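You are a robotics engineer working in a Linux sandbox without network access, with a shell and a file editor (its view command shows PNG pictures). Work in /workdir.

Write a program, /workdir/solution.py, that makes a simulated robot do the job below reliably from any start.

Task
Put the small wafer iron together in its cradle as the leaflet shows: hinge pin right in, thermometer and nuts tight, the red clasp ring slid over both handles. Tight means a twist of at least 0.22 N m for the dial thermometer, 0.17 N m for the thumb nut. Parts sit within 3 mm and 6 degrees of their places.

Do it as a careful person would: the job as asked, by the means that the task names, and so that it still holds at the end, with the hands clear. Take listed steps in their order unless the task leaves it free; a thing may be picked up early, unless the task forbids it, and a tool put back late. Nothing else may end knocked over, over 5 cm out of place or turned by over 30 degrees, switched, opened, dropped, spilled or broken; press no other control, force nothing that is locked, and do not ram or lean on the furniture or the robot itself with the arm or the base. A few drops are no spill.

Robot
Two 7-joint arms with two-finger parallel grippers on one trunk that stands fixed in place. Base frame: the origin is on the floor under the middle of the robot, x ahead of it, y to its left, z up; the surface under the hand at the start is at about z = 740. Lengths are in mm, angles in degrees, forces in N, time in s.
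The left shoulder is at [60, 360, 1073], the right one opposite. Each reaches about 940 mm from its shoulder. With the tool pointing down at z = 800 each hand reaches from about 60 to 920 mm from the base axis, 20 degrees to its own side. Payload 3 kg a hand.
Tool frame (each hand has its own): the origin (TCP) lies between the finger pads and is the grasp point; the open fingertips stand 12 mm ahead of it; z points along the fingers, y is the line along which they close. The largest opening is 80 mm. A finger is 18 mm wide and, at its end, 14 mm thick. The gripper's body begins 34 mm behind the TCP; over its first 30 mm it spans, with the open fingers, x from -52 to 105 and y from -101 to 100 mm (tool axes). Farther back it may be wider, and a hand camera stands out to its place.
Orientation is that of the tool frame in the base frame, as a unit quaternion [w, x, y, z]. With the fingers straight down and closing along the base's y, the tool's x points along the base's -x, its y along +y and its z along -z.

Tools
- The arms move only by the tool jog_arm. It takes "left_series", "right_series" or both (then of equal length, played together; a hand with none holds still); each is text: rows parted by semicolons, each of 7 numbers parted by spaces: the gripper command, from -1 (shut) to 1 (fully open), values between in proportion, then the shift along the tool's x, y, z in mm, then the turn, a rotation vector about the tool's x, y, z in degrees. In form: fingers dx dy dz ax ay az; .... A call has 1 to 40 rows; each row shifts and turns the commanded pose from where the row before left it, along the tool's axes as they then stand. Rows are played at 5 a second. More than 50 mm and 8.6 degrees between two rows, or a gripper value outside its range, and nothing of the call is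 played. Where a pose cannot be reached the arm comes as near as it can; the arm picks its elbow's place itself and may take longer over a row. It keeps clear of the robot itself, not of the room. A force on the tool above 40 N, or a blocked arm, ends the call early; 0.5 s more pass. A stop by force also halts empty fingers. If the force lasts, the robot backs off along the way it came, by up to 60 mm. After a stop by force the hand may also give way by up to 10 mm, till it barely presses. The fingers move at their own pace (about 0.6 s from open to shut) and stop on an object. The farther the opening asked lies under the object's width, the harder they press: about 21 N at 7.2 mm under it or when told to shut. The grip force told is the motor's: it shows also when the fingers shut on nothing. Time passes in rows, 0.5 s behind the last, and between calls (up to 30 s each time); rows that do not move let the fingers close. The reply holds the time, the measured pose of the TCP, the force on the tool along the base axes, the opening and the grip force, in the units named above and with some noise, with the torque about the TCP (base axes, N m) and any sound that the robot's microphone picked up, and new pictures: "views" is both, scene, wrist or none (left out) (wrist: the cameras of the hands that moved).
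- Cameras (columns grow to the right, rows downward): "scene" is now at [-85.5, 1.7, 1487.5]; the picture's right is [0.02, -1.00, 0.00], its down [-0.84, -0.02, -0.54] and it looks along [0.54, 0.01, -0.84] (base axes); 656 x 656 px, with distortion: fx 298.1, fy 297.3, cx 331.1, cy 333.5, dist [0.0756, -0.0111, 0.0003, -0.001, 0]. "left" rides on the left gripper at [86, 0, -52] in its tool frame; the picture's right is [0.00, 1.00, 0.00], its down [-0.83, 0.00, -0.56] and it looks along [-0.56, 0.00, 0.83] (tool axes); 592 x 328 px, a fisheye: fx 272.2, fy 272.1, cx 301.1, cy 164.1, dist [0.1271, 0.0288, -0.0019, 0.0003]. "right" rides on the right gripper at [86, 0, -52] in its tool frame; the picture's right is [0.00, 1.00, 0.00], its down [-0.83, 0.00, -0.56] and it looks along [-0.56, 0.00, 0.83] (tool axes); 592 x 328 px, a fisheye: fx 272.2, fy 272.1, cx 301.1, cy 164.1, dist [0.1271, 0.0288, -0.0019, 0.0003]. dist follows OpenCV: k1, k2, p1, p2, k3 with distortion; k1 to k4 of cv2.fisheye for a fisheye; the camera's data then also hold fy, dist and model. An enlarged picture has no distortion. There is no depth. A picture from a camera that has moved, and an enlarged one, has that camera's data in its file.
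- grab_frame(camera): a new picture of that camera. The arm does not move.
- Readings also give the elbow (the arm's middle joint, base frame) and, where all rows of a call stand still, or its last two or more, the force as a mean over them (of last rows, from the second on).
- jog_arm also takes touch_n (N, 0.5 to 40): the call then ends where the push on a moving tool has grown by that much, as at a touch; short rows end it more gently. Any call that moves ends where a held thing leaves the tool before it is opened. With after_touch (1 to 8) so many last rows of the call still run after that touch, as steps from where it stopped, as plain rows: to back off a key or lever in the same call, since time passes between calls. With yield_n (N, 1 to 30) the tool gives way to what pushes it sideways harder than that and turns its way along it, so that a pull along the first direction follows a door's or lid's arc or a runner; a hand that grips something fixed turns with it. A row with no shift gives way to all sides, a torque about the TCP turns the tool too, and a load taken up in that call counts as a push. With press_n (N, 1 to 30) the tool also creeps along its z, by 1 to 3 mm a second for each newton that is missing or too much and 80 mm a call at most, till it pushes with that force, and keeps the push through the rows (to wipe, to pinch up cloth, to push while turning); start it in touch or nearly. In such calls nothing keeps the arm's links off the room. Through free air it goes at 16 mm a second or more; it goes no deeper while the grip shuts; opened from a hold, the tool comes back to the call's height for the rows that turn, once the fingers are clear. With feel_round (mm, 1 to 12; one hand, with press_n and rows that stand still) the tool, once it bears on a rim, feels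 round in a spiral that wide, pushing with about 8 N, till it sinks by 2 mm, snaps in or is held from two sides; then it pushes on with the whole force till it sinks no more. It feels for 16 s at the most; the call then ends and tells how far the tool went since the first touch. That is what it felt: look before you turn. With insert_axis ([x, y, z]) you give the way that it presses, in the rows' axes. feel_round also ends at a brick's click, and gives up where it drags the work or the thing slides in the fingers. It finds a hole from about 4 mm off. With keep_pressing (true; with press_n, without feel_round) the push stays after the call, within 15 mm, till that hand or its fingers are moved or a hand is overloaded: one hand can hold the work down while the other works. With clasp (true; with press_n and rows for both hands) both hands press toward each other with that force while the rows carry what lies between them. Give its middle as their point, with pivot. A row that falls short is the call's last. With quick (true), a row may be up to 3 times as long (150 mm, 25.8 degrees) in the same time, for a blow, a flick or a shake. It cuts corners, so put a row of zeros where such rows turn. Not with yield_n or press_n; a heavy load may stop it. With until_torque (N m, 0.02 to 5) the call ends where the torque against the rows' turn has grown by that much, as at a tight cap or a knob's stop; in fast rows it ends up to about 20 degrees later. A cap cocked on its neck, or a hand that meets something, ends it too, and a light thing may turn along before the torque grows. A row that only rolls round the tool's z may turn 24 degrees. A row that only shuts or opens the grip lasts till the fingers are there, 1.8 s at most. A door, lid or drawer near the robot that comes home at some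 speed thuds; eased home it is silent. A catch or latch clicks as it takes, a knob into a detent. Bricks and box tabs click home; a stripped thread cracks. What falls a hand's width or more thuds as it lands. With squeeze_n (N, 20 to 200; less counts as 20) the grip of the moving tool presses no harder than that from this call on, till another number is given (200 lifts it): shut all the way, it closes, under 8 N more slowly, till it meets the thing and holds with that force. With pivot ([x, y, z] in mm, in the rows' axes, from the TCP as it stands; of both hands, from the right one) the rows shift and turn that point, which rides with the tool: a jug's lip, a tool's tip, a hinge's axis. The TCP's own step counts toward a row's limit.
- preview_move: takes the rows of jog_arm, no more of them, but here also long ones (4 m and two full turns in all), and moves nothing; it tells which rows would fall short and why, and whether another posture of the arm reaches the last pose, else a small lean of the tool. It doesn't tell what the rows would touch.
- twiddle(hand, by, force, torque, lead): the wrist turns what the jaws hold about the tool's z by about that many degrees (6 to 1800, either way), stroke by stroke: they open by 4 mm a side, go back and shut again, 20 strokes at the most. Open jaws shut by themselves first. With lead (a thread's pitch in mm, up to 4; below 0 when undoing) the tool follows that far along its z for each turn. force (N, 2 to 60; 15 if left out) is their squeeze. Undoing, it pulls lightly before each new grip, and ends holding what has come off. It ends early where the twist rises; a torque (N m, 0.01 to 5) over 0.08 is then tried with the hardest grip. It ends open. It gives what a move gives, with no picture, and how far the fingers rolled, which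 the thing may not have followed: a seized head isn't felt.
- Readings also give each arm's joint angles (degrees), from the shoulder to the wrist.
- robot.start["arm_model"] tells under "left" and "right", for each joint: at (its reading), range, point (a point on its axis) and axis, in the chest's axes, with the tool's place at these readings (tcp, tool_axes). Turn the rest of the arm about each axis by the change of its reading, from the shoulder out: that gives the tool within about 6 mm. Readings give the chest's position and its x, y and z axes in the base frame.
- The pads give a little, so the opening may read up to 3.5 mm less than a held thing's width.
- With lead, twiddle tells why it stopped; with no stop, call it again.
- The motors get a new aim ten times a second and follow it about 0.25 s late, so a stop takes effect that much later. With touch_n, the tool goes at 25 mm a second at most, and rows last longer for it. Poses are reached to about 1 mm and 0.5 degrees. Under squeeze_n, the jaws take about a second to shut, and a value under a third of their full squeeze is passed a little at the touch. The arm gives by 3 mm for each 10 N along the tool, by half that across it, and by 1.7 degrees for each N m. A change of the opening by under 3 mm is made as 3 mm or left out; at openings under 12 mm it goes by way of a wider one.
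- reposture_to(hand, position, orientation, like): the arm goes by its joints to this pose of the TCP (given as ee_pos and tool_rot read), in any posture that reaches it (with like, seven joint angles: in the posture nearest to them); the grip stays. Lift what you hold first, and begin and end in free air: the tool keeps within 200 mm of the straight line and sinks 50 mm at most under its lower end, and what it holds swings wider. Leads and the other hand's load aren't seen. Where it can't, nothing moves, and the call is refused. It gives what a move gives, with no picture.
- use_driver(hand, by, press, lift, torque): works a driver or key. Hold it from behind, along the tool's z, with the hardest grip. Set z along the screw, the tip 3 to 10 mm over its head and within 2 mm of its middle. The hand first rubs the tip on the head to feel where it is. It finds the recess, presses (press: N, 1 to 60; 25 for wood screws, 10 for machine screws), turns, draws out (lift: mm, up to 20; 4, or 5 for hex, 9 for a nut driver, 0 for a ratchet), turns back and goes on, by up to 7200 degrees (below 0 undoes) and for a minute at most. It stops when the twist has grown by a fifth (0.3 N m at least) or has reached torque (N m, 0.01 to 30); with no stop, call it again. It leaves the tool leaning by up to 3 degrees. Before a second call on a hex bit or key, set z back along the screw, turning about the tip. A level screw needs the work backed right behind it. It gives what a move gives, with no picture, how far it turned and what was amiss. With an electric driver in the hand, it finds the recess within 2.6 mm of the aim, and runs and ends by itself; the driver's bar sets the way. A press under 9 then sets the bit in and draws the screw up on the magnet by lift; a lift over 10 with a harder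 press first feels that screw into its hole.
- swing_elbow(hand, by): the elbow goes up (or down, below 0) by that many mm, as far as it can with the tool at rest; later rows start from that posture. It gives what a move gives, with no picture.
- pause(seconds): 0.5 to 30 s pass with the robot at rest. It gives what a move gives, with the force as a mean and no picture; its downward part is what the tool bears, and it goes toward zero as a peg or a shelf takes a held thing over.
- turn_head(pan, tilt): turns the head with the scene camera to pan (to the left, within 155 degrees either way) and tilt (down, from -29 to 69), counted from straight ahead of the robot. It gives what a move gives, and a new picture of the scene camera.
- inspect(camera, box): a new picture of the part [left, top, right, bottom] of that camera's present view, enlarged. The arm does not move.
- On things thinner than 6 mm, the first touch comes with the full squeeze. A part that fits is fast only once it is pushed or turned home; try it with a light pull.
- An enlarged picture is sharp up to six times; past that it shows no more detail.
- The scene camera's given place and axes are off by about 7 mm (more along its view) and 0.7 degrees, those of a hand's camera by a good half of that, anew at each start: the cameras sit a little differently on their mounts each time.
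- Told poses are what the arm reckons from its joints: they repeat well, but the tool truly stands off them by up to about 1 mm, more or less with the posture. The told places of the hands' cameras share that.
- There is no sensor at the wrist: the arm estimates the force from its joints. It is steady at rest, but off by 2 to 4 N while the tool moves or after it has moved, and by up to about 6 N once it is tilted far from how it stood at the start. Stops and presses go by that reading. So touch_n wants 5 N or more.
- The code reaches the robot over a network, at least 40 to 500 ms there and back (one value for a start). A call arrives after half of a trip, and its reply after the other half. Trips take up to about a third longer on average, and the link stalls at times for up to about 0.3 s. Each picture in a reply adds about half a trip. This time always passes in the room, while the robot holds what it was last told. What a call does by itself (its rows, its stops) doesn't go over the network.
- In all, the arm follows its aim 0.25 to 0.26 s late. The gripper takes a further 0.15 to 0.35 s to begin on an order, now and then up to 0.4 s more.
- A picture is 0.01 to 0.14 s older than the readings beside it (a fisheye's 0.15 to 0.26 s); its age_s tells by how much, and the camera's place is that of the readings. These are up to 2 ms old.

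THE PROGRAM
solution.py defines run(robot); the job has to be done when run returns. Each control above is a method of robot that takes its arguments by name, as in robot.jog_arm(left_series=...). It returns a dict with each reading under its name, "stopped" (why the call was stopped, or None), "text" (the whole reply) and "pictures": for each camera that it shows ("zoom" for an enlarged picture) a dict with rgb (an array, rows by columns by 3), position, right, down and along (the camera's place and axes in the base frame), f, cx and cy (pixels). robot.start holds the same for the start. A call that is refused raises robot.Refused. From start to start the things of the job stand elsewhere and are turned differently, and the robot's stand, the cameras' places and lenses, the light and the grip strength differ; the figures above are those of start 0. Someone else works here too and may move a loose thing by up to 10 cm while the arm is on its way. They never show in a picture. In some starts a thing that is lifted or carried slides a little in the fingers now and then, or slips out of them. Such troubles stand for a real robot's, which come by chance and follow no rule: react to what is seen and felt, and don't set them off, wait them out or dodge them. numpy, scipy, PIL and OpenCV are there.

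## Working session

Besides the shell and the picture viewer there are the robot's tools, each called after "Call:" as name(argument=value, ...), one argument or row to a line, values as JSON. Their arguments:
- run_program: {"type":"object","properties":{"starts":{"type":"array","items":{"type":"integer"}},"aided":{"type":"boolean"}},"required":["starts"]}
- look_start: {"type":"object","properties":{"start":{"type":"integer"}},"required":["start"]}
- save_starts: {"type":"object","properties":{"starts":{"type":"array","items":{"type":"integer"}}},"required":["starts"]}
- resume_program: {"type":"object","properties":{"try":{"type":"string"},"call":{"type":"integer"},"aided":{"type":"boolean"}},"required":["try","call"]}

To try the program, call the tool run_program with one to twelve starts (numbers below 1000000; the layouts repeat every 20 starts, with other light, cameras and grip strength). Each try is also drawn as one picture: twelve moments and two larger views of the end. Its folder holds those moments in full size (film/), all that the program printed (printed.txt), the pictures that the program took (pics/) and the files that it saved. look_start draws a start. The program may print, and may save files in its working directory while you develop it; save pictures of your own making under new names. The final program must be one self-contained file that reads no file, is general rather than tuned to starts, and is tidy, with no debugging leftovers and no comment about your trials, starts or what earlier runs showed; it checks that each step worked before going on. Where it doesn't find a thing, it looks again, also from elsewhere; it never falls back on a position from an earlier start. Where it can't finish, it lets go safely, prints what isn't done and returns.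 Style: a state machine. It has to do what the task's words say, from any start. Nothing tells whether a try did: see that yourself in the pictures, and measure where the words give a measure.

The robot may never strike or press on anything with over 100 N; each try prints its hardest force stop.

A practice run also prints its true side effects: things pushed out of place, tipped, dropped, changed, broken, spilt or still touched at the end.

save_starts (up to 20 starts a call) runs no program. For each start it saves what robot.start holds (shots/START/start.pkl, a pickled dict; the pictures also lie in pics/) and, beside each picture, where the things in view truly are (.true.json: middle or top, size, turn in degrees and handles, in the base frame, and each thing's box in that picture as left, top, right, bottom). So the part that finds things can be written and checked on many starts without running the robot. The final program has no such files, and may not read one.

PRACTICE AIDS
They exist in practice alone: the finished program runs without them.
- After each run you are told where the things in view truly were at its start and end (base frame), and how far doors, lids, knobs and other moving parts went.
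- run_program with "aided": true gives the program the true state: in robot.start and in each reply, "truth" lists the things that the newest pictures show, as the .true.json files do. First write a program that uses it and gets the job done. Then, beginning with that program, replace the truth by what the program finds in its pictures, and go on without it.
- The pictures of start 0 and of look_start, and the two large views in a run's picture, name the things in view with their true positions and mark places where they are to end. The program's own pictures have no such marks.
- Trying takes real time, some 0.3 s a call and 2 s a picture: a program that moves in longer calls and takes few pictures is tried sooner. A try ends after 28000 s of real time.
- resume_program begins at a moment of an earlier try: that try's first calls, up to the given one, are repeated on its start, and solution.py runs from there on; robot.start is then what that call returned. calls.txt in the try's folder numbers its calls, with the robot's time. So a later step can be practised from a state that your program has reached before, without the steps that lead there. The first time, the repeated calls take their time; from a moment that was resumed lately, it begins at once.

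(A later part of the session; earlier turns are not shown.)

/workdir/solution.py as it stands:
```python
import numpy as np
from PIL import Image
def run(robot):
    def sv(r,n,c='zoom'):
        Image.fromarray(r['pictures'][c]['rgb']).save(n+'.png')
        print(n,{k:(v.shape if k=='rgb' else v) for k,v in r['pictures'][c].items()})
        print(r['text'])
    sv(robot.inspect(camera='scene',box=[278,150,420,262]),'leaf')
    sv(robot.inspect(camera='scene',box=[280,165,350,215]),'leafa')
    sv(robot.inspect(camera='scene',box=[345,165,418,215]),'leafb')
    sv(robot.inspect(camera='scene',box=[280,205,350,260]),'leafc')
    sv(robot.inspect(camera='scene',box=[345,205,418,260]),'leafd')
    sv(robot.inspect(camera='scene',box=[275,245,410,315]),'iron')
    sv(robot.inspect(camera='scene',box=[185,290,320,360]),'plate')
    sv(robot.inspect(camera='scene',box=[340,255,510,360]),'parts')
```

View /tmp/l0.png

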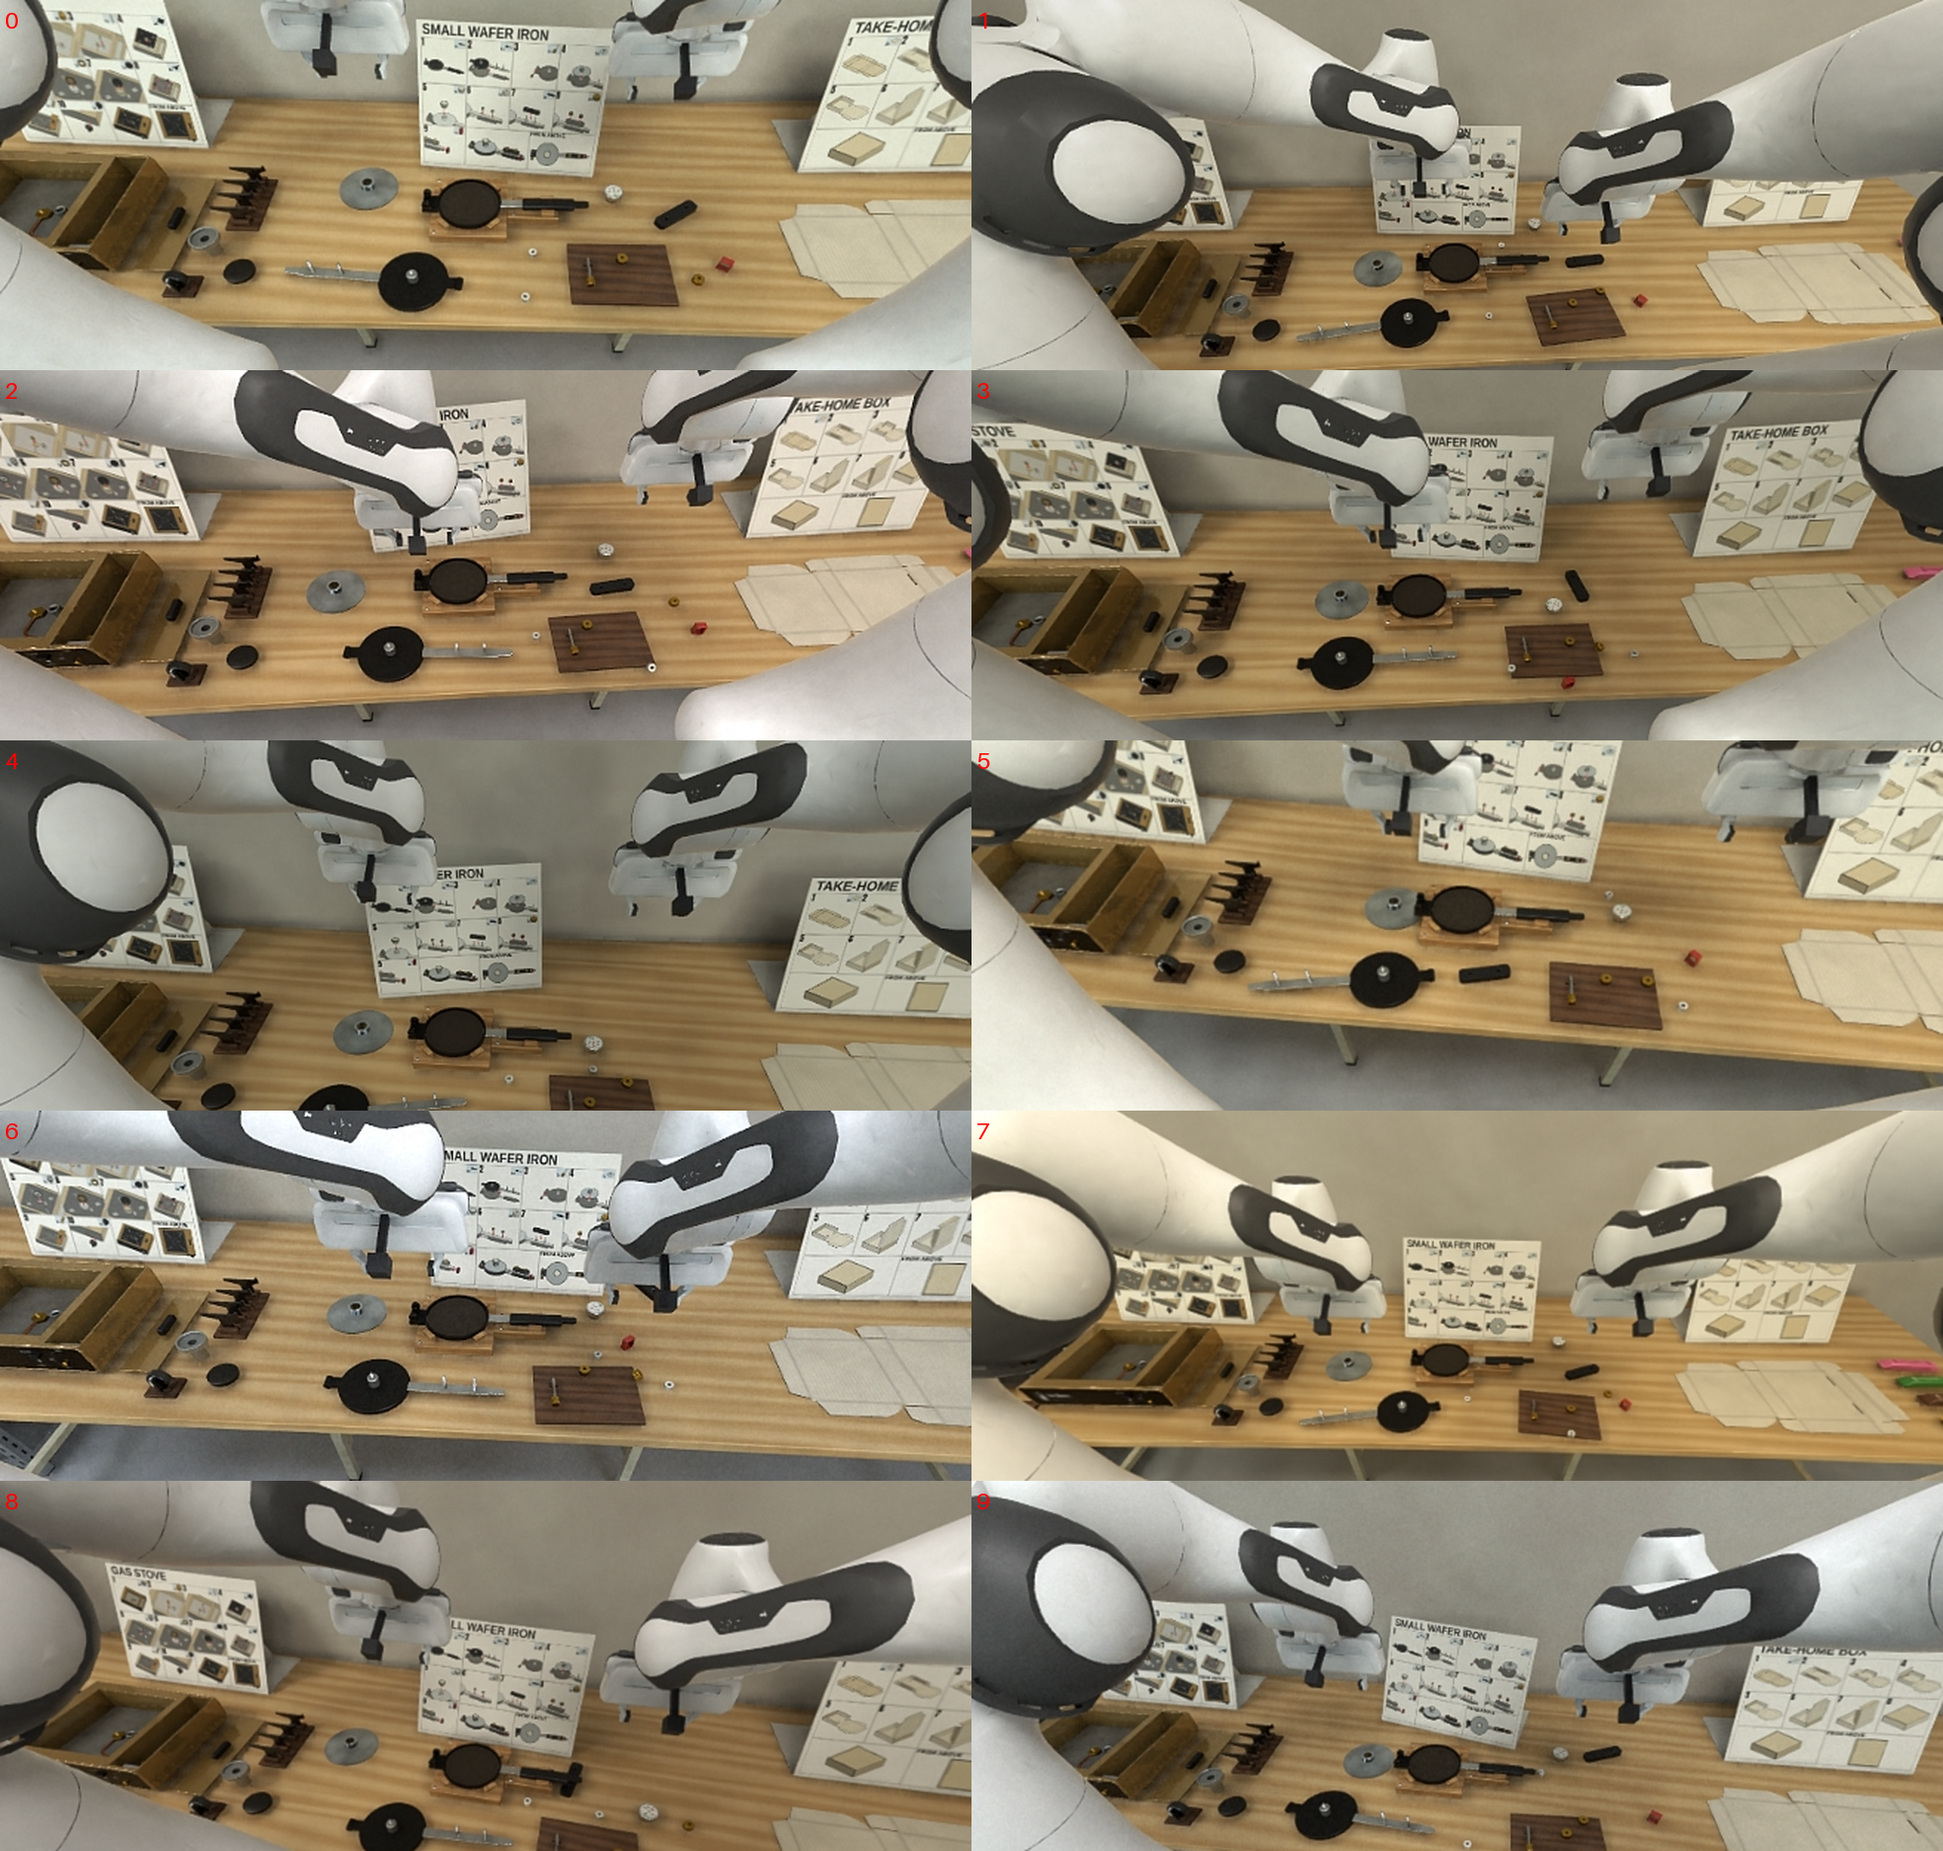

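View /tmp/l1.png

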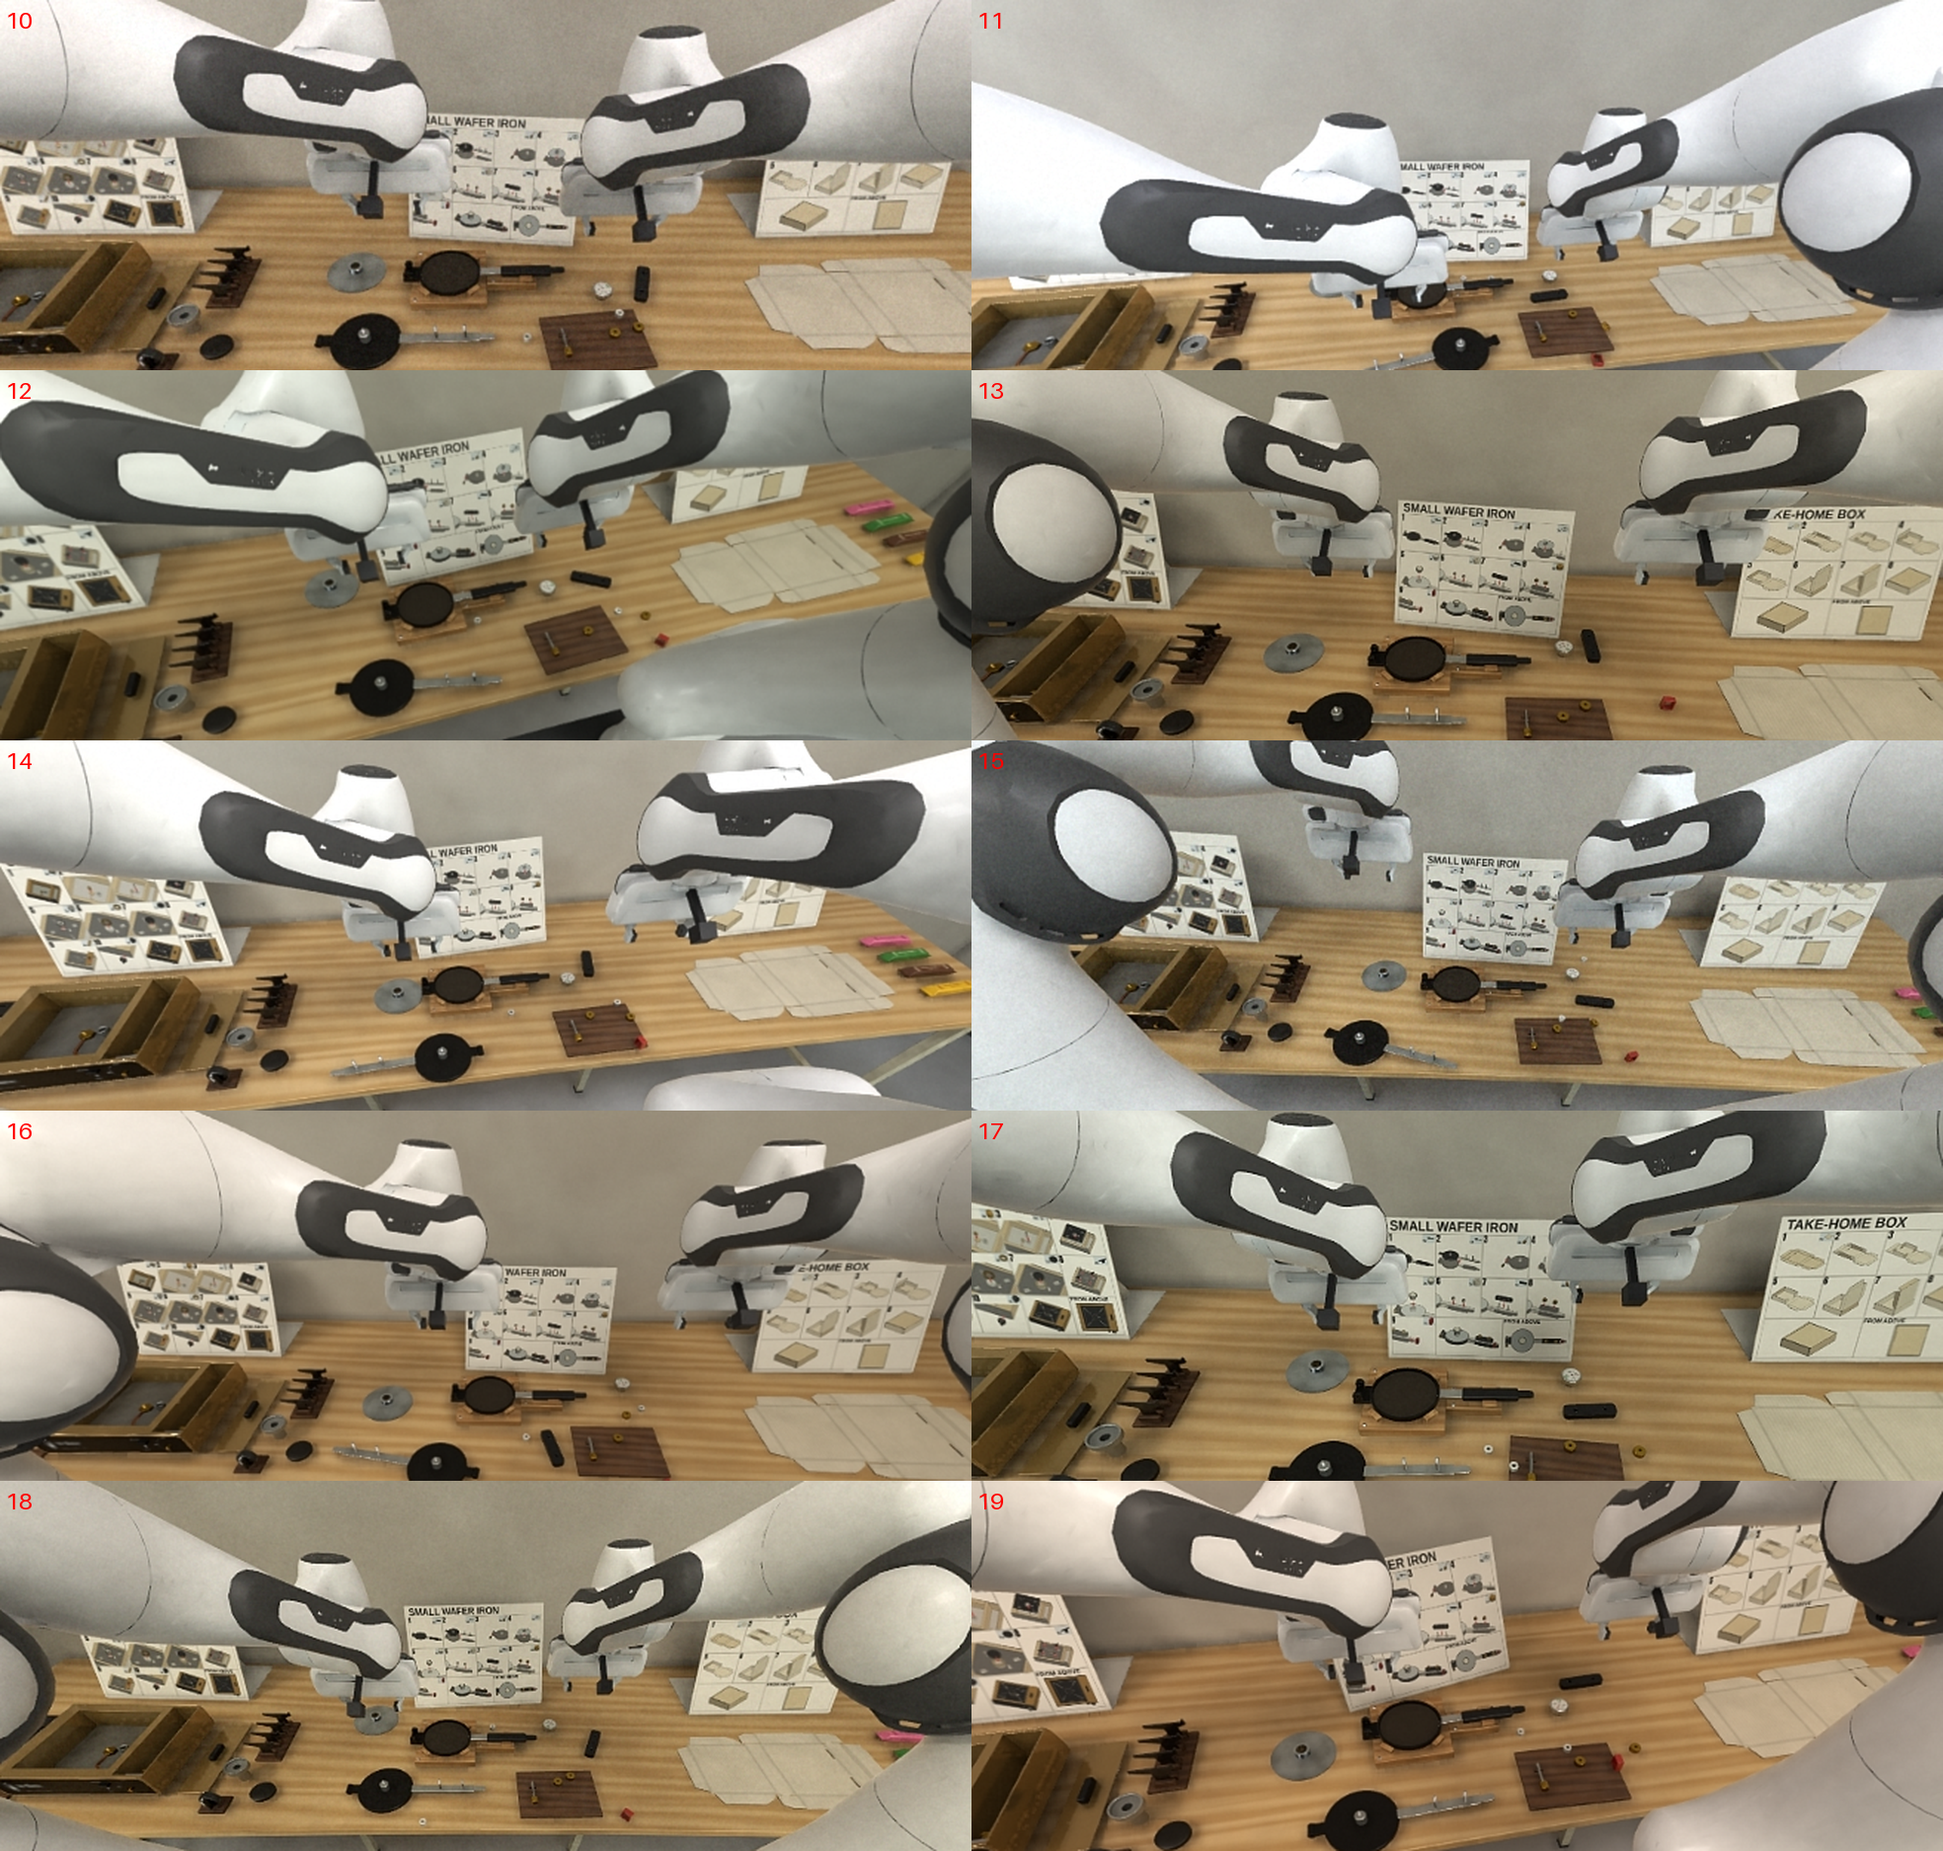

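```bash
mkdir -p /workdir/dev && cd /workdir/dev && cat > explib.py <<'E'
import numpy as np, pickle, cv2
from scipy.spatial.transform import Rotation as Rot
def quat2R(q): return Rot.from_quat([q[1],q[2],q[3],q[0]]).as_matrix()
def rv(v): return Rot.from_rotvec(np.radians(v)).as_matrix()
DOWN=np.diag([-1.,1.,-1.])
def down(yaw=0,lean=0):
    return rv([0,0,yaw])@DOWN@rv([0,lean,0])
class X:
    def __init__(s,robot):
        s.r=robot; s.last=dict(robot.start); s.g={'left':1,'right':1}; s.shots=[]
    def upd(s,r):
        s.last.update(r); return r
    def pose(s,h): return np.array(s.last[h+'_ee_pos']),quat2R(s.last[h+'_tool_rot'])
    def rows(s,h,p,R,step=40,astep=8,g=None,n=None):
        p0,R0=s.pose(h)
        if g is not None: s.g[h]=g
        w=Rot.from_matrix(R0.T@R).as_rotvec(); d=np.array(p)-p0
        n=n or int(max(1,np.ceil(np.linalg.norm(d)/step),np.ceil(np.degrees(np.linalg.norm(w))/astep)))
        out=[]
        for i in range(n):
            Ri=R0@Rot.from_rotvec(w*i/n).as_matrix()
            out.append([s.g[h],*(Ri.T@d/n),*np.degrees(w/n)])
        return out
    def jog(s,h,rows,**kw):
        t=';'.join(' '.join('%.3f'%v for v in r) for r in rows)
        return s.upd(s.r.jog_arm(**{h+'_series':t},**kw))
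    def move(s,h,p,R,step=40,astep=8,g=None,n=None,still=0,say=True,**kw):
        rows=s.rows(h,p,R,step,astep,g,n)+[[s.g[h],0,0,0,0,0,0]]*still
        while len(rows)>40:
            s.jog(h,rows[:40]); rows=rows[40:]
        r=s.jog(h,rows,**kw)
        p1,R1=s.pose(h)
        if say: print(h,np.round(p,1),'err',np.round(p1-p,1),np.round(np.degrees(Rot.from_matrix(R.T@R1).as_rotvec()),2),'t',r['clock'],'F',r[h+'_wrist_force'],'w',r[h+'_width'],r[h+'_finger_force'],r['stopped'])
        return r
    def keep(s,name,h,pic):
        s.shots.append(dict(name=name,hand=h,pic=pic,pos=s.last.get(h+'_ee_pos'),rot=s.last.get(h+'_tool_rot'),q=s.last.get(h+'_joint angles')))
    def frame(s,h,name):
        r=s.r.grab_frame(camera=h); s.keep(name,h,r['pictures'][h]); s.cam=r['pictures'][h]; return r['pictures'][h]
    def zoom(s,h,name,box):
        r=s.r.inspect(camera=h,box=[int(round(b)) for b in box]); s.keep(name,h,r['pictures']['zoom']); return r['pictures']['zoom']
    def zoom_at(s,h,name,P,k,cam=None):
        cam=cam or s.cam
        u,v=project(cam,np.array([P],float))[0]
        H,W=cam['rgb'].shape[:2]
        w,hh=W/k/2,H/k/2
        u=np.clip(u,w,W-w); v=np.clip(v,hh,H-hh)
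        return s.zoom(h,name,[u-w,v-hh,u+w,v+hh])
    def save(s): pickle.dump(s.shots,open('shots.pkl','wb'))
def project(c,P):
    Q=(P-c['position'])@np.array([c['right'],c['down'],c['along']]).T
    x=Q[:,:2]/Q[:,2:]
    if c.get('model')=='fisheye':
        r=np.linalg.norm(x,axis=1,keepdims=True); t=np.arctan(r); k=c['dist']
        x=x/np.maximum(r,1e-9)*t*(1+k[0]*t**2+k[1]*t**4+k[2]*t**6+k[3]*t**8)
    elif c.get('model')=='radial':
        k=c['dist']; r2=(x**2).sum(1); a,b=x.T
        m=1+k[0]*r2+k[1]*r2**2+k[4]*r2**3
        x=np.stack([a*m+2*k[2]*a*b+k[3]*(r2+2*a*a),b*m+k[2]*(r2+2*b*b)+2*k[3]*a*b],1)
    return x*[c['f'],c.get('fy',c['f'])]+[c['cx'],c['cy']]
def look_pose(P,dist,yaw,lean=0,off=0):
    "tool pose that puts P at dist on the camera's axis (off degrees toward the picture's top)"
    R=down(yaw,lean); a=np.radians(34-off)
    d=np.array([-np.sin(a),0,np.cos(a)])
    return np.array(P)-R@(np.array([86,0,-52])+dist*d),R
E
cat > /workdir/dev/e1.py <<'E'
def run(robot):
    x=X(robot)
    r=x.move('right',[450,-450,1000],down(0),still=1); print(r['text'])
    h='left'
    disc=[592,82,780]; hinge=[592,168,785]
    i=0
    for P,d,yaw,lean,off in [(disc,260,0,0,0),(disc,260,60,0,0),(disc,260,-60,0,0),(disc,300,0,-20,0),(disc,300,-30,15,10),(disc,220,0,0,25),
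                             (hinge,170,0,0,25),(hinge,170,0,0,-10),(hinge,190,-90,0,-10),(hinge,170,45,0,0)]:
        p,R=look_pose(P,d,yaw,lean,off)
        x.move(h,p,R,still=1)
        x.frame(h,f'iron{i}')
        x.zoom_at(h,f'iron{i}z',P,1.5 if P is disc else 3)
        i+=1
    x.save()
E
cat explib.py e1.py > ../solution.py
```

```text
(no output)
```

Call:
run_program(
  starts=[0],
)

```text
start 0: the program ran to its end; ended at 36 s after 31 calls; force stops 0; side effects: none; picture: runs/003_start0/film.png
truly, at the start (base frame, mm): upper baking plate middle [404.0, 263.0, 766.0], turned 86.0 degrees; hinge pin middle [424.0, -180.0, 756.0], turned -90.0 degrees; heat cover middle [663.0, 318.0, 751.0], turned -4.0 degrees; handle grip middle [588.0, -388.0, 747.0], turned 124.0 degrees; clasp ring middle [447.0, -456.0, 754.0], turned 148.0 degrees; heat spacer middle [364.0, -48.0, 745.0], turned -113.0 degrees; heat spacer middle [477.0, -66.0, 745.0], turned -14.0 degrees; dial thermometer middle [643.0, -254.0, 752.0], turned 140.0 degrees; thumb nut middle [457.0, -250.0, 754.0], turned -90.0 degrees; thumb nut middle [413.0, -399.0, 746.0], turned 157.0 degrees; iron parts board middle [427.0, -245.0, 746.0], turned -90.0 degrees; small iron lower half middle [592.0, -5.0, 779.0], turned -90.0 degrees; leaflet middle [823.0, -14.0, 873.0], turned -95.0 degrees; pan support middle [582.0, 577.0, 775.0], turned -90.0 degrees; pan support middle [622.0, 577.0, 775.0], turned -90.0 degrees; pan support middle [542.0, 577.0, 775.0], turned -90.0 degrees
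truly, at the end (base frame, mm): upper baking plate middle [404.0, 263.0, 766.0], turned 86.0 degrees; hinge pin middle [424.0, -180.0, 756.0], turned -90.0 degrees; heat cover middle [663.0, 318.0, 751.0], turned -4.0 degrees; handle grip middle [588.0, -388.0, 747.0], turned 124.0 degrees; clasp ring middle [447.0, -456.0, 754.0], turned 148.0 degrees; heat spacer middle [364.0, -48.0, 745.0], turned -113.0 degrees; heat spacer middle [477.0, -66.0, 745.0], turned -14.0 degrees; dial thermometer middle [643.0, -254.0, 752.0], turned 140.0 degrees; thumb nut middle [457.0, -250.0, 754.0], turned -90.0 degrees; thumb nut middle [413.0, -399.0, 746.0], turned 157.0 degrees; small iron lower half middle [592.0, -5.0, 779.0], turned -90.0 degrees; leaflet middle [823.0, -14.0, 873.0], turned -95.0 degrees; take-home box lid flap middle [502.0, -622.0, 741.0], turned to 0.0 degrees (shut 90.0, open 0.0); iron parts board middle [427.0, -245.0, 746.0], turned -90.0 degrees; take-home box left lid wing middle [398.0, -718.0, 741.0], turned to 0.0 degrees (shut 90.0, open 0.0); take-home box lid middle [502.0, -720.0, 741.0], turned to 0.0 degrees (shut 90.0, open 0.0)
truly, parts that move: take-home box lid flap turns from 90 (shut) to 0 (open) degrees: 0 at the start, 0 to 0 on the way, 0 at the end; take-home box left lid wing turns from 90 (shut) to 0 (open) degrees: 0 at the start, 0 to 0 on the way, 0 at the end; take-home box lid turns from 90 (shut) to 0 (open) degrees: 0 at the start, 0 to 0 on the way, 0 at the end; take-home box right lid wing turns from 90 (shut) to 0 (open) degrees: 0 at the start, 0 to 0 on the way, 0 at the end
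right [ 450 -450 1000] err [-0.8  0.1  0.7] [ 0.    0.   -0.11] t 2.3 F [0.5, 0.9, 0.9] w 80.0 0.0 None
clock: 2.3
left_ee_pos: [583.5, 250.3, 1083.5]
left_tool_rot: [0.0, 0.0, 1.0, 0.001]
left_wrist_force: [0.3, 0.5, -1.1]
left_wrist_torque: [-0.08, 0.07, -0.04]
left_width: 80.0
left_finger_force: 0.0
left_joint angles: [4.7, -2.7, 7.1, 119.8, 0.3, 62.9, 11.6]
left_elbow: [126.1, 344.0, 1393.1]
right_ee_pos: [449.2, -449.9, 1000.7]
right_tool_rot: [0.0, -0.001, 1.0, 0.0]
right_wrist_force: [0.5, 0.9, 0.9]
right_wrist_torque: [-0.07, 0.03, 0.17]
right_width: 80.0
right_finger_force: 0.0
right_joint angles: [-5.8, -20.4, -7.3, 151.4, -3.3, 48.9, -10.6]
right_elbow: [26.0, -366.9, 1398.1]
right joints allow a turn about the tool's z of: [140.0, -240.0]
chest position: [0.1, 0.1, 1073.2]
chest axes: [[1.0, -0.0001, 0.0], [0.0001, 1.0, -0.0001], [0.0, 0.0001, 1.0]]
head pan, tilt: [1.2, 57.1]
left [532.6  82.  943.5] err [-0.4 -0.4 -0.3] [-0.11  0.    0.11] t 4.6 F [0.5, 0.6, -1.2] w 80.0 0.1 None
left [562.3  30.6 943.5] err [-0.   0.   0.2] [-0.06  0.1  -0.26] t 7.9 F [-0.3, 0.7, -0.8] w 80.0 0.0 None
left [562.3 133.4 943.5] err [0.5 0.4 0.1] [ 0.08 -0.31  0.1 ] t 12.8 F [-1.6, 0.8, -0.5] w 80.0 0.1 None
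left [447.9  82.  936.9] err [ 0.   0.3 -0.1] [-0.09 -0.04  0.13] t 16.1 F [-0.2, 1.0, -1.4] w 80.0 0.1 None
left [ 611.6   70.7 1003.8] err [-0.5  0.3 -0. ] [ 0.15  0.19 -0.06] t 19.0 F [-0.9, 1.9, 0.5] w 80.0 0.0 None
left [643.6  82.  945.3] err [ 0.4 -0.8  0.5] [ 0.11 -0.34  0.  ] t 21.6 F [1.1, 0.1, -0.2] w 80.0 0.1 None
left [651.4 168.  900.9] err [0.1 0.7 0.6] [-0.23  0.23  0.11] t 24.0 F [-0.8, 0.1, -0.6] w 80.0 0.0 None
left [559.9 168.  855.3] err [-0.   0.  -0.3] [-0.23  0.    0.11] t 26.3 F [-1.5, -0.3, 0.5] w 80.0 0.1 None
left [592.  214.  869.7] err [ 0.8  0.  -0.8] [ 0.08 -0.08  0.16] t 30.4 F [-1.6, -0.7, -0.3] w 80.0 0.0 None
left [585.6 161.6 873.9] err [ 0.  -0.8  0.6] [ 0.26 -0.02 -0.54] t 35.5 F [-0.6, 0.2, -0.4] w 80.0 0.0 None
```

```bash
cd /workdir/dev && cat > mont.py <<'E'
import sys,pickle,numpy as np
from PIL import Image,ImageDraw
def mont(ims,names,out='/tmp/m.png',c=3,scale=1):
    w=max(i.shape[1] for i in ims);h=max(i.shape[0] for i in ims)
    W=Image.new('RGB',(w*c,h*((len(ims)+c-1)//c)))
    for i,(im,n) in enumerate(zip(ims,names)):
        I=Image.fromarray(np.ascontiguousarray(im)); ImageDraw.Draw(I).text((4,2),str(n),fill=(255,0,255),font_size=14/scale)
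        W.paste(I,(w*(i%c),h*(i//c)))
    if scale!=1: W=W.resize((int(W.width*scale),int(W.height*scale)),Image.LANCZOS)
    W.save(out)
def gam(im,g=0.6): return (255*(im/255.)**g).astype(np.uint8)
if __name__=='__main__':
    import re
    S=pickle.load(open(sys.argv[1]+'/shots.pkl','rb'))
    S=[s for s in S if re.search(sys.argv[2],s['name'])]
    g=float(sys.argv[4]) if len(sys.argv)>4 else 1
    mont([gam(s['pic']['rgb'],g) for s in S],[s['name'] for s in S],c=int(sys.argv[3]),scale=float(sys.argv[5]) if len(sys.argv)>5 else 1)
E
python3 mont.py ../runs/003_start0 'z$|iron[07]$' 3 0.7
```

```text
(no output)
```

View /tmp/m.png

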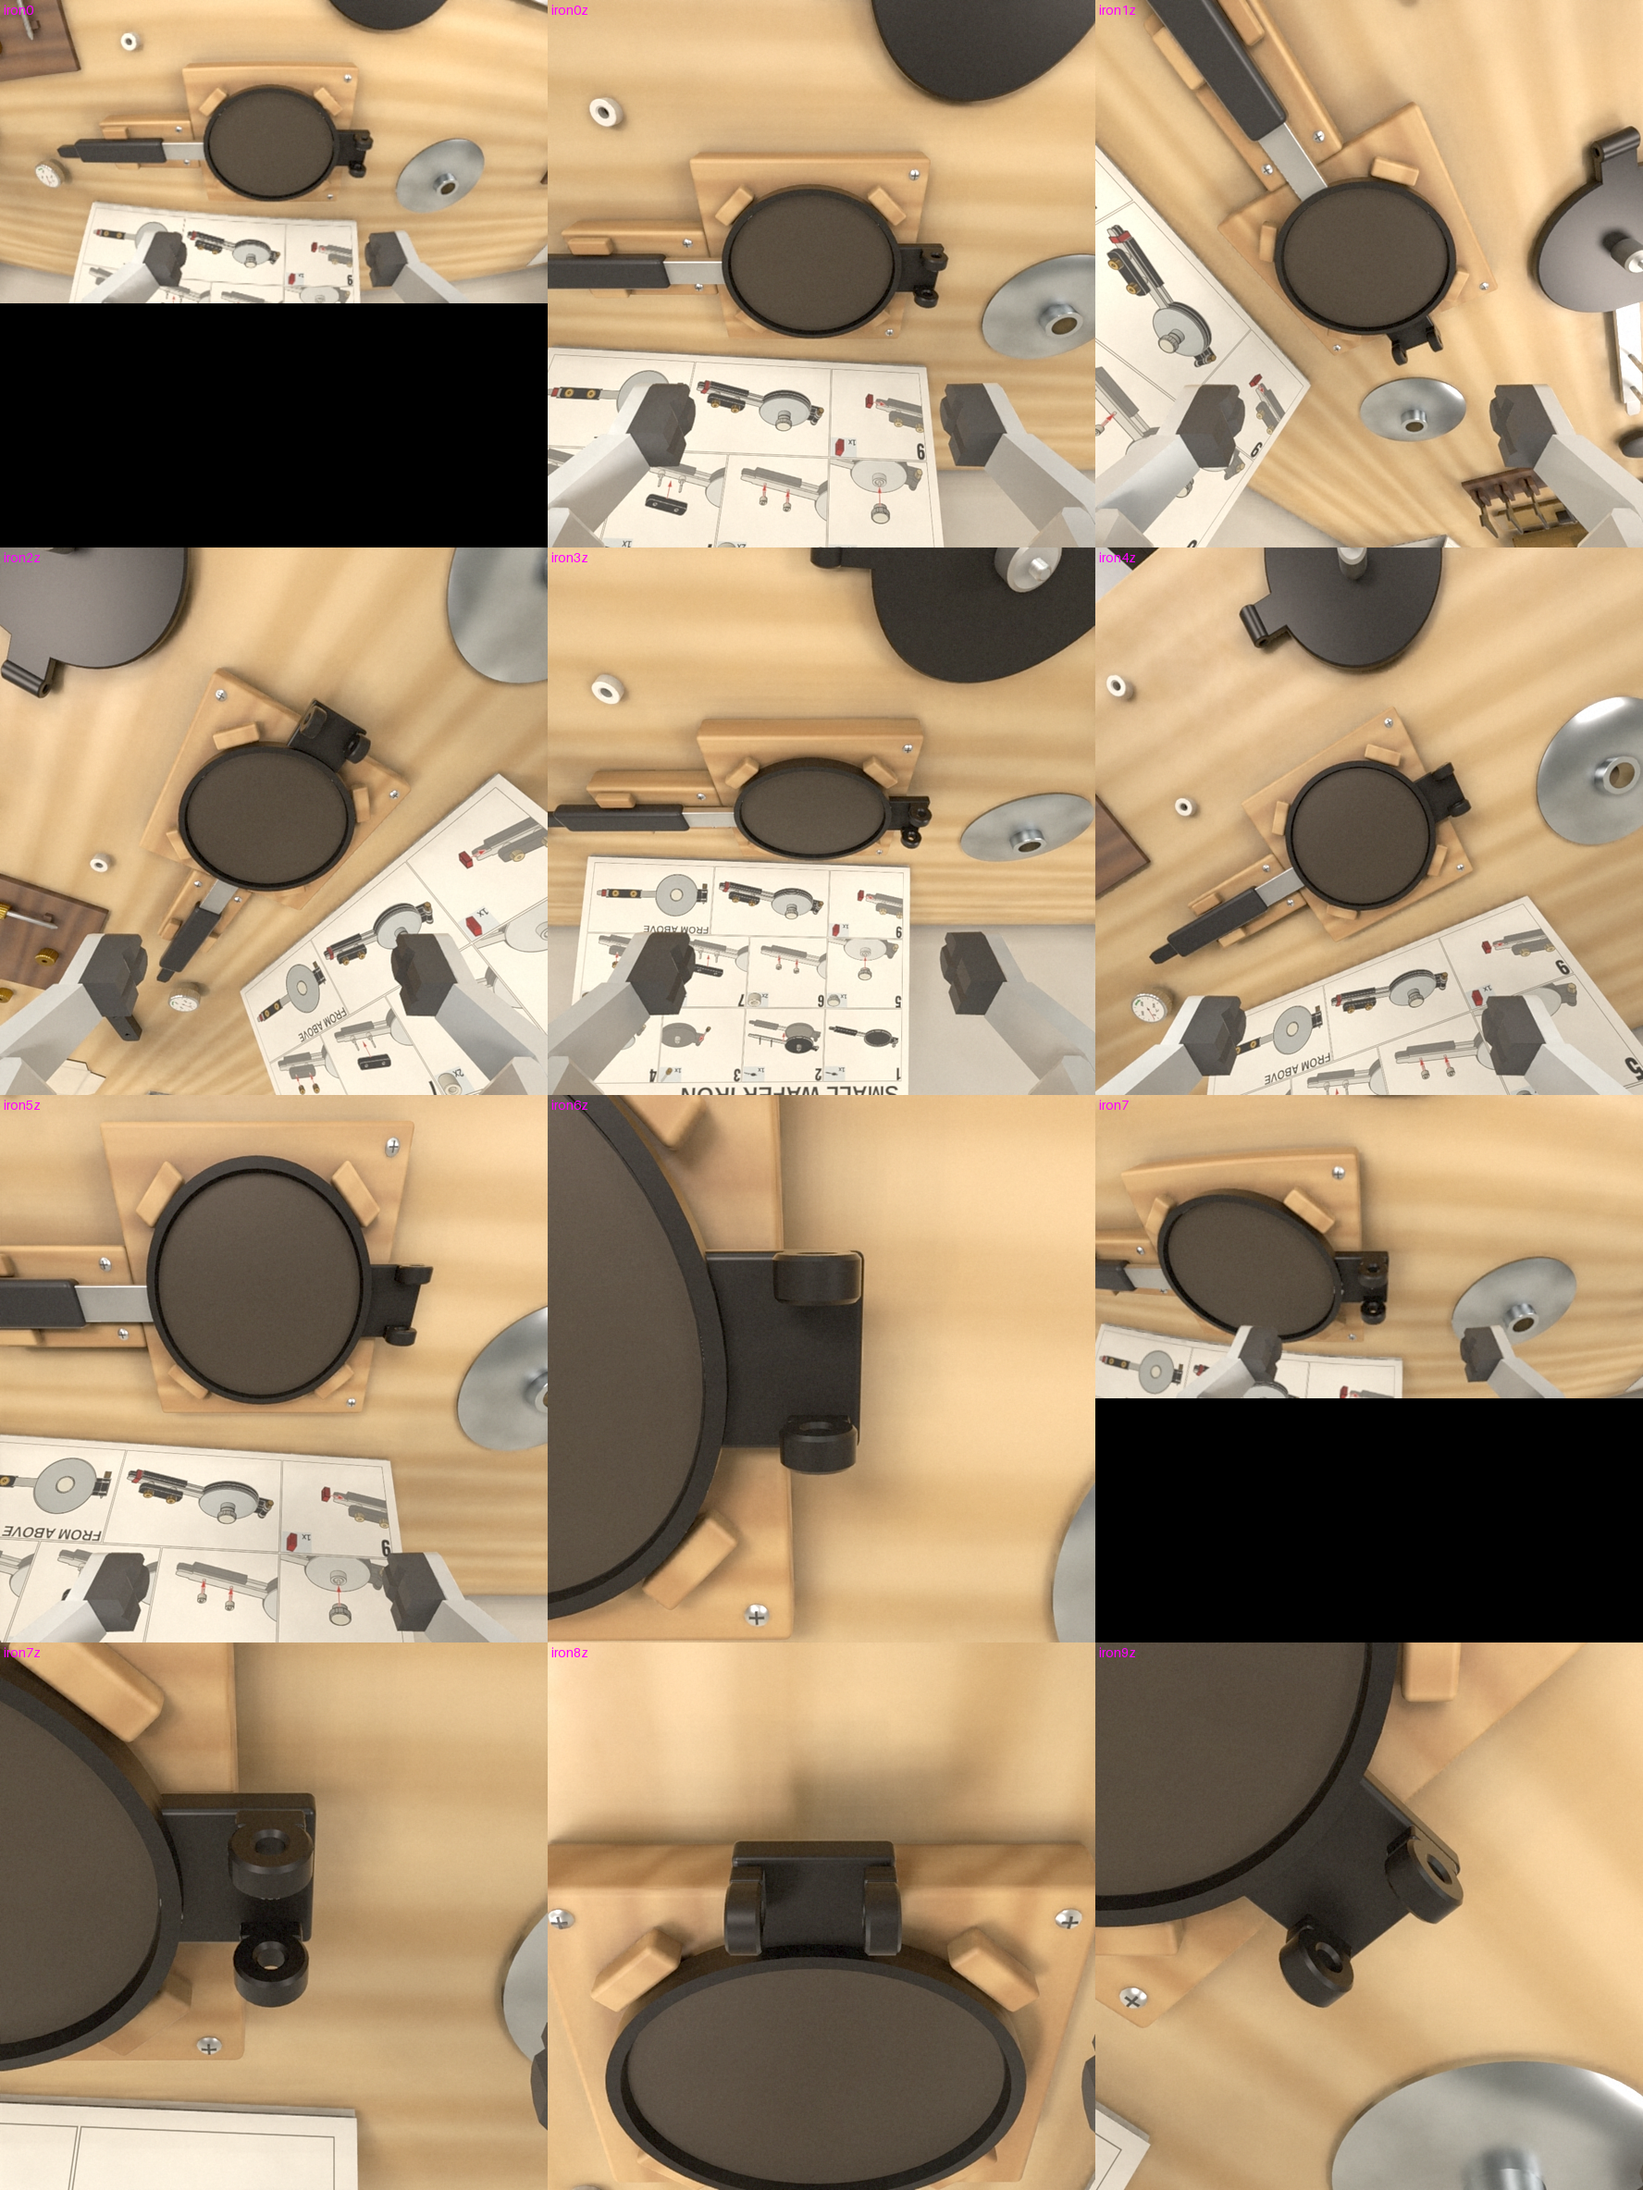

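```bash
cd /workdir/dev && cat > e2.py <<'E'
def run(robot):
    x=X(robot)
    def tour(h,L):
        for name,P,d,yaw,lean,off,k in L:
            p,R=look_pose(P,d,yaw,lean,off)
            x.move(h,p,R,still=1,say=False)
            x.frame(h,name)
            x.zoom_at(h,name+'z',P,k)
    x.move('right',[450,-450,1000],down(0),still=1,say=False)
    post=[398,177,770]; kn=[392,90,755]; st=[411,365,765]
    tour('left',[('pl0',[404,263,755],330,0,0,20,1.5),('post0',post,170,0,0,-12,5),('post1',post,170,70,0,-12,5),('kn0',kn,170,0,0,-15,5),('kn1',kn,170,70,0,20,5),
      ('st0',st,170,0,0,-15,2.5),('st1',st,190,60,0,20,2.5),('cov0',[663,318,750],190,0,0,-12,2.2),('cov1',[663,318,750],190,60,0,20,2.2)])
    x.move('left',[450,400,1000],down(0),still=1,say=False)
    tour('right',[('pin0',[424,-180,756],160,0,0,20,4),('pin1',[424,-180,756],160,80,0,-12,4),
      ('nut0',[457,-250,754],150,0,0,-12,6),('nut1',[457,-250,754],160,60,0,25,6),
      ('sp0',[477,-66,745],150,0,0,-12,6),('sp1',[477,-66,745],160,60,0,25,6),
      ('end0',[592,-175,778],150,0,0,-12,5),('end1',[592,-175,778],160,80,0,-12,5),('end2',[592,-150,778],170,0,0,25,3),
      ('th0',[643,-254,752],150,0,0,-12,6),('th1',[643,-254,752],160,-60,0,25,6),
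      ('gr0',[588,-388,750],160,34,0,-12,3),('gr1',[588,-388,750],170,0,0,25,3),
      ('ring0',[447,-456,754],150,-32,0,-12,6),('ring1',[447,-456,754],160,40,0,-5,6)])
    x.move('right',[450,-250,950],down(0),still=1,say=False)
    x.move('right',[330,-120,1100],down(-90),still=1,say=False)
    c=x.frame('scene','sc'); x.zoom_at('scene','hand0',[330,-140,1150],3,c)
    x.move('right',[450,-150,1000],down(-90,60),still=1)
    c=x.frame('scene','sc'); x.zoom_at('scene','hand1',[450,-140,1050],3,c)
    x.save()
E
cat explib.py e2.py > ../solution.py
```

```text
(no output)
```

Call:
run_program(
  starts=[0],
)

```text
start 0: the program ran to its end; ended at 95 s after 81 calls; force stops 0; side effects: none; picture: runs/004_start0/film.png
truly, at the start (base frame, mm): upper baking plate middle [404.0, 263.0, 766.0], turned 86.0 degrees; hinge pin middle [424.0, -180.0, 756.0], turned -90.0 degrees; heat cover middle [663.0, 318.0, 751.0], turned -4.0 degrees; handle grip middle [588.0, -388.0, 747.0], turned 124.0 degrees; clasp ring middle [447.0, -456.0, 754.0], turned 148.0 degrees; heat spacer middle [364.0, -48.0, 745.0], turned -113.0 degrees; heat spacer middle [477.0, -66.0, 745.0], turned -14.0 degrees; dial thermometer middle [643.0, -254.0, 752.0], turned 140.0 degrees; thumb nut middle [457.0, -250.0, 754.0], turned -90.0 degrees; thumb nut middle [413.0, -399.0, 746.0], turned 157.0 degrees; iron parts board middle [427.0, -245.0, 746.0], turned -90.0 degrees; small iron lower half middle [592.0, -5.0, 779.0], turned -90.0 degrees; leaflet middle [823.0, -14.0, 873.0], turned -95.0 degrees; pan support middle [582.0, 577.0, 775.0], turned -90.0 degrees; pan support middle [622.0, 577.0, 775.0], turned -90.0 degrees; pan support middle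 [542.0, 577.0, 775.0], turned -90.0 degrees
truly, at the end (base frame, mm): upper baking plate middle [404.0, 263.0, 766.0], turned 86.0 degrees; hinge pin middle [424.0, -180.0, 756.0], turned -90.0 degrees; heat cover middle [663.0, 318.0, 751.0], turned -4.0 degrees; handle grip middle [588.0, -388.0, 747.0], turned 124.0 degrees; clasp ring middle [447.0, -456.0, 754.0], turned 148.0 degrees; heat spacer middle [364.0, -48.0, 745.0], turned -113.0 degrees; heat spacer middle [477.0, -66.0, 745.0], turned -14.0 degrees; dial thermometer middle [643.0, -254.0, 752.0], turned 140.0 degrees; thumb nut middle [457.0, -250.0, 754.0], turned -90.0 degrees; thumb nut middle [413.0, -399.0, 746.0], turned 157.0 degrees; iron parts board middle [427.0, -245.0, 746.0], turned -90.0 degrees; burner cap middle [412.0, 535.0, 748.0], turned -90.0 degrees; pan support middle [542.0, 577.0, 775.0], turned -90.0 degrees; burner cup middle [467.0, 605.0, 766.0], turned -90.0 degrees; pan support middle [582.0, 577.0, 775.0], turned -90.0 degrees; small iron lower half middle [592.0, -5.0, 779.0], turned -90.0 degrees
truly, parts that move: take-home box lid flap turns from 90 (shut) to 0 (open) degrees: 0 at the start, 0 to 0 on the way, 0 at the end; take-home box left lid wing turns from 90 (shut) to 0 (open) degrees: 0 at the start, 0 to 0 on the way, 0 at the end; take-home box lid turns from 90 (shut) to 0 (open) degrees: 0 at the start, 0 to 0 on the way, 0 at the end; take-home box right lid wing turns from 90 (shut) to 0 (open) degrees: 0 at the start, 0 to 0 on the way, 0 at the end
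right [ 450 -150 1000] err [ 0.5 -0.2  0.1] [ 0.51  0.16 -0.08] t 94.6 F [0.1, -0.5, 2.4] w 80.0 0.0 None
```

```bash
cd /workdir/dev; python3 mont.py ../runs/004_start0 '^(pl|post|kn|st|cov).*z$' 3 0.7 0.85
```

```text
(no output)
```

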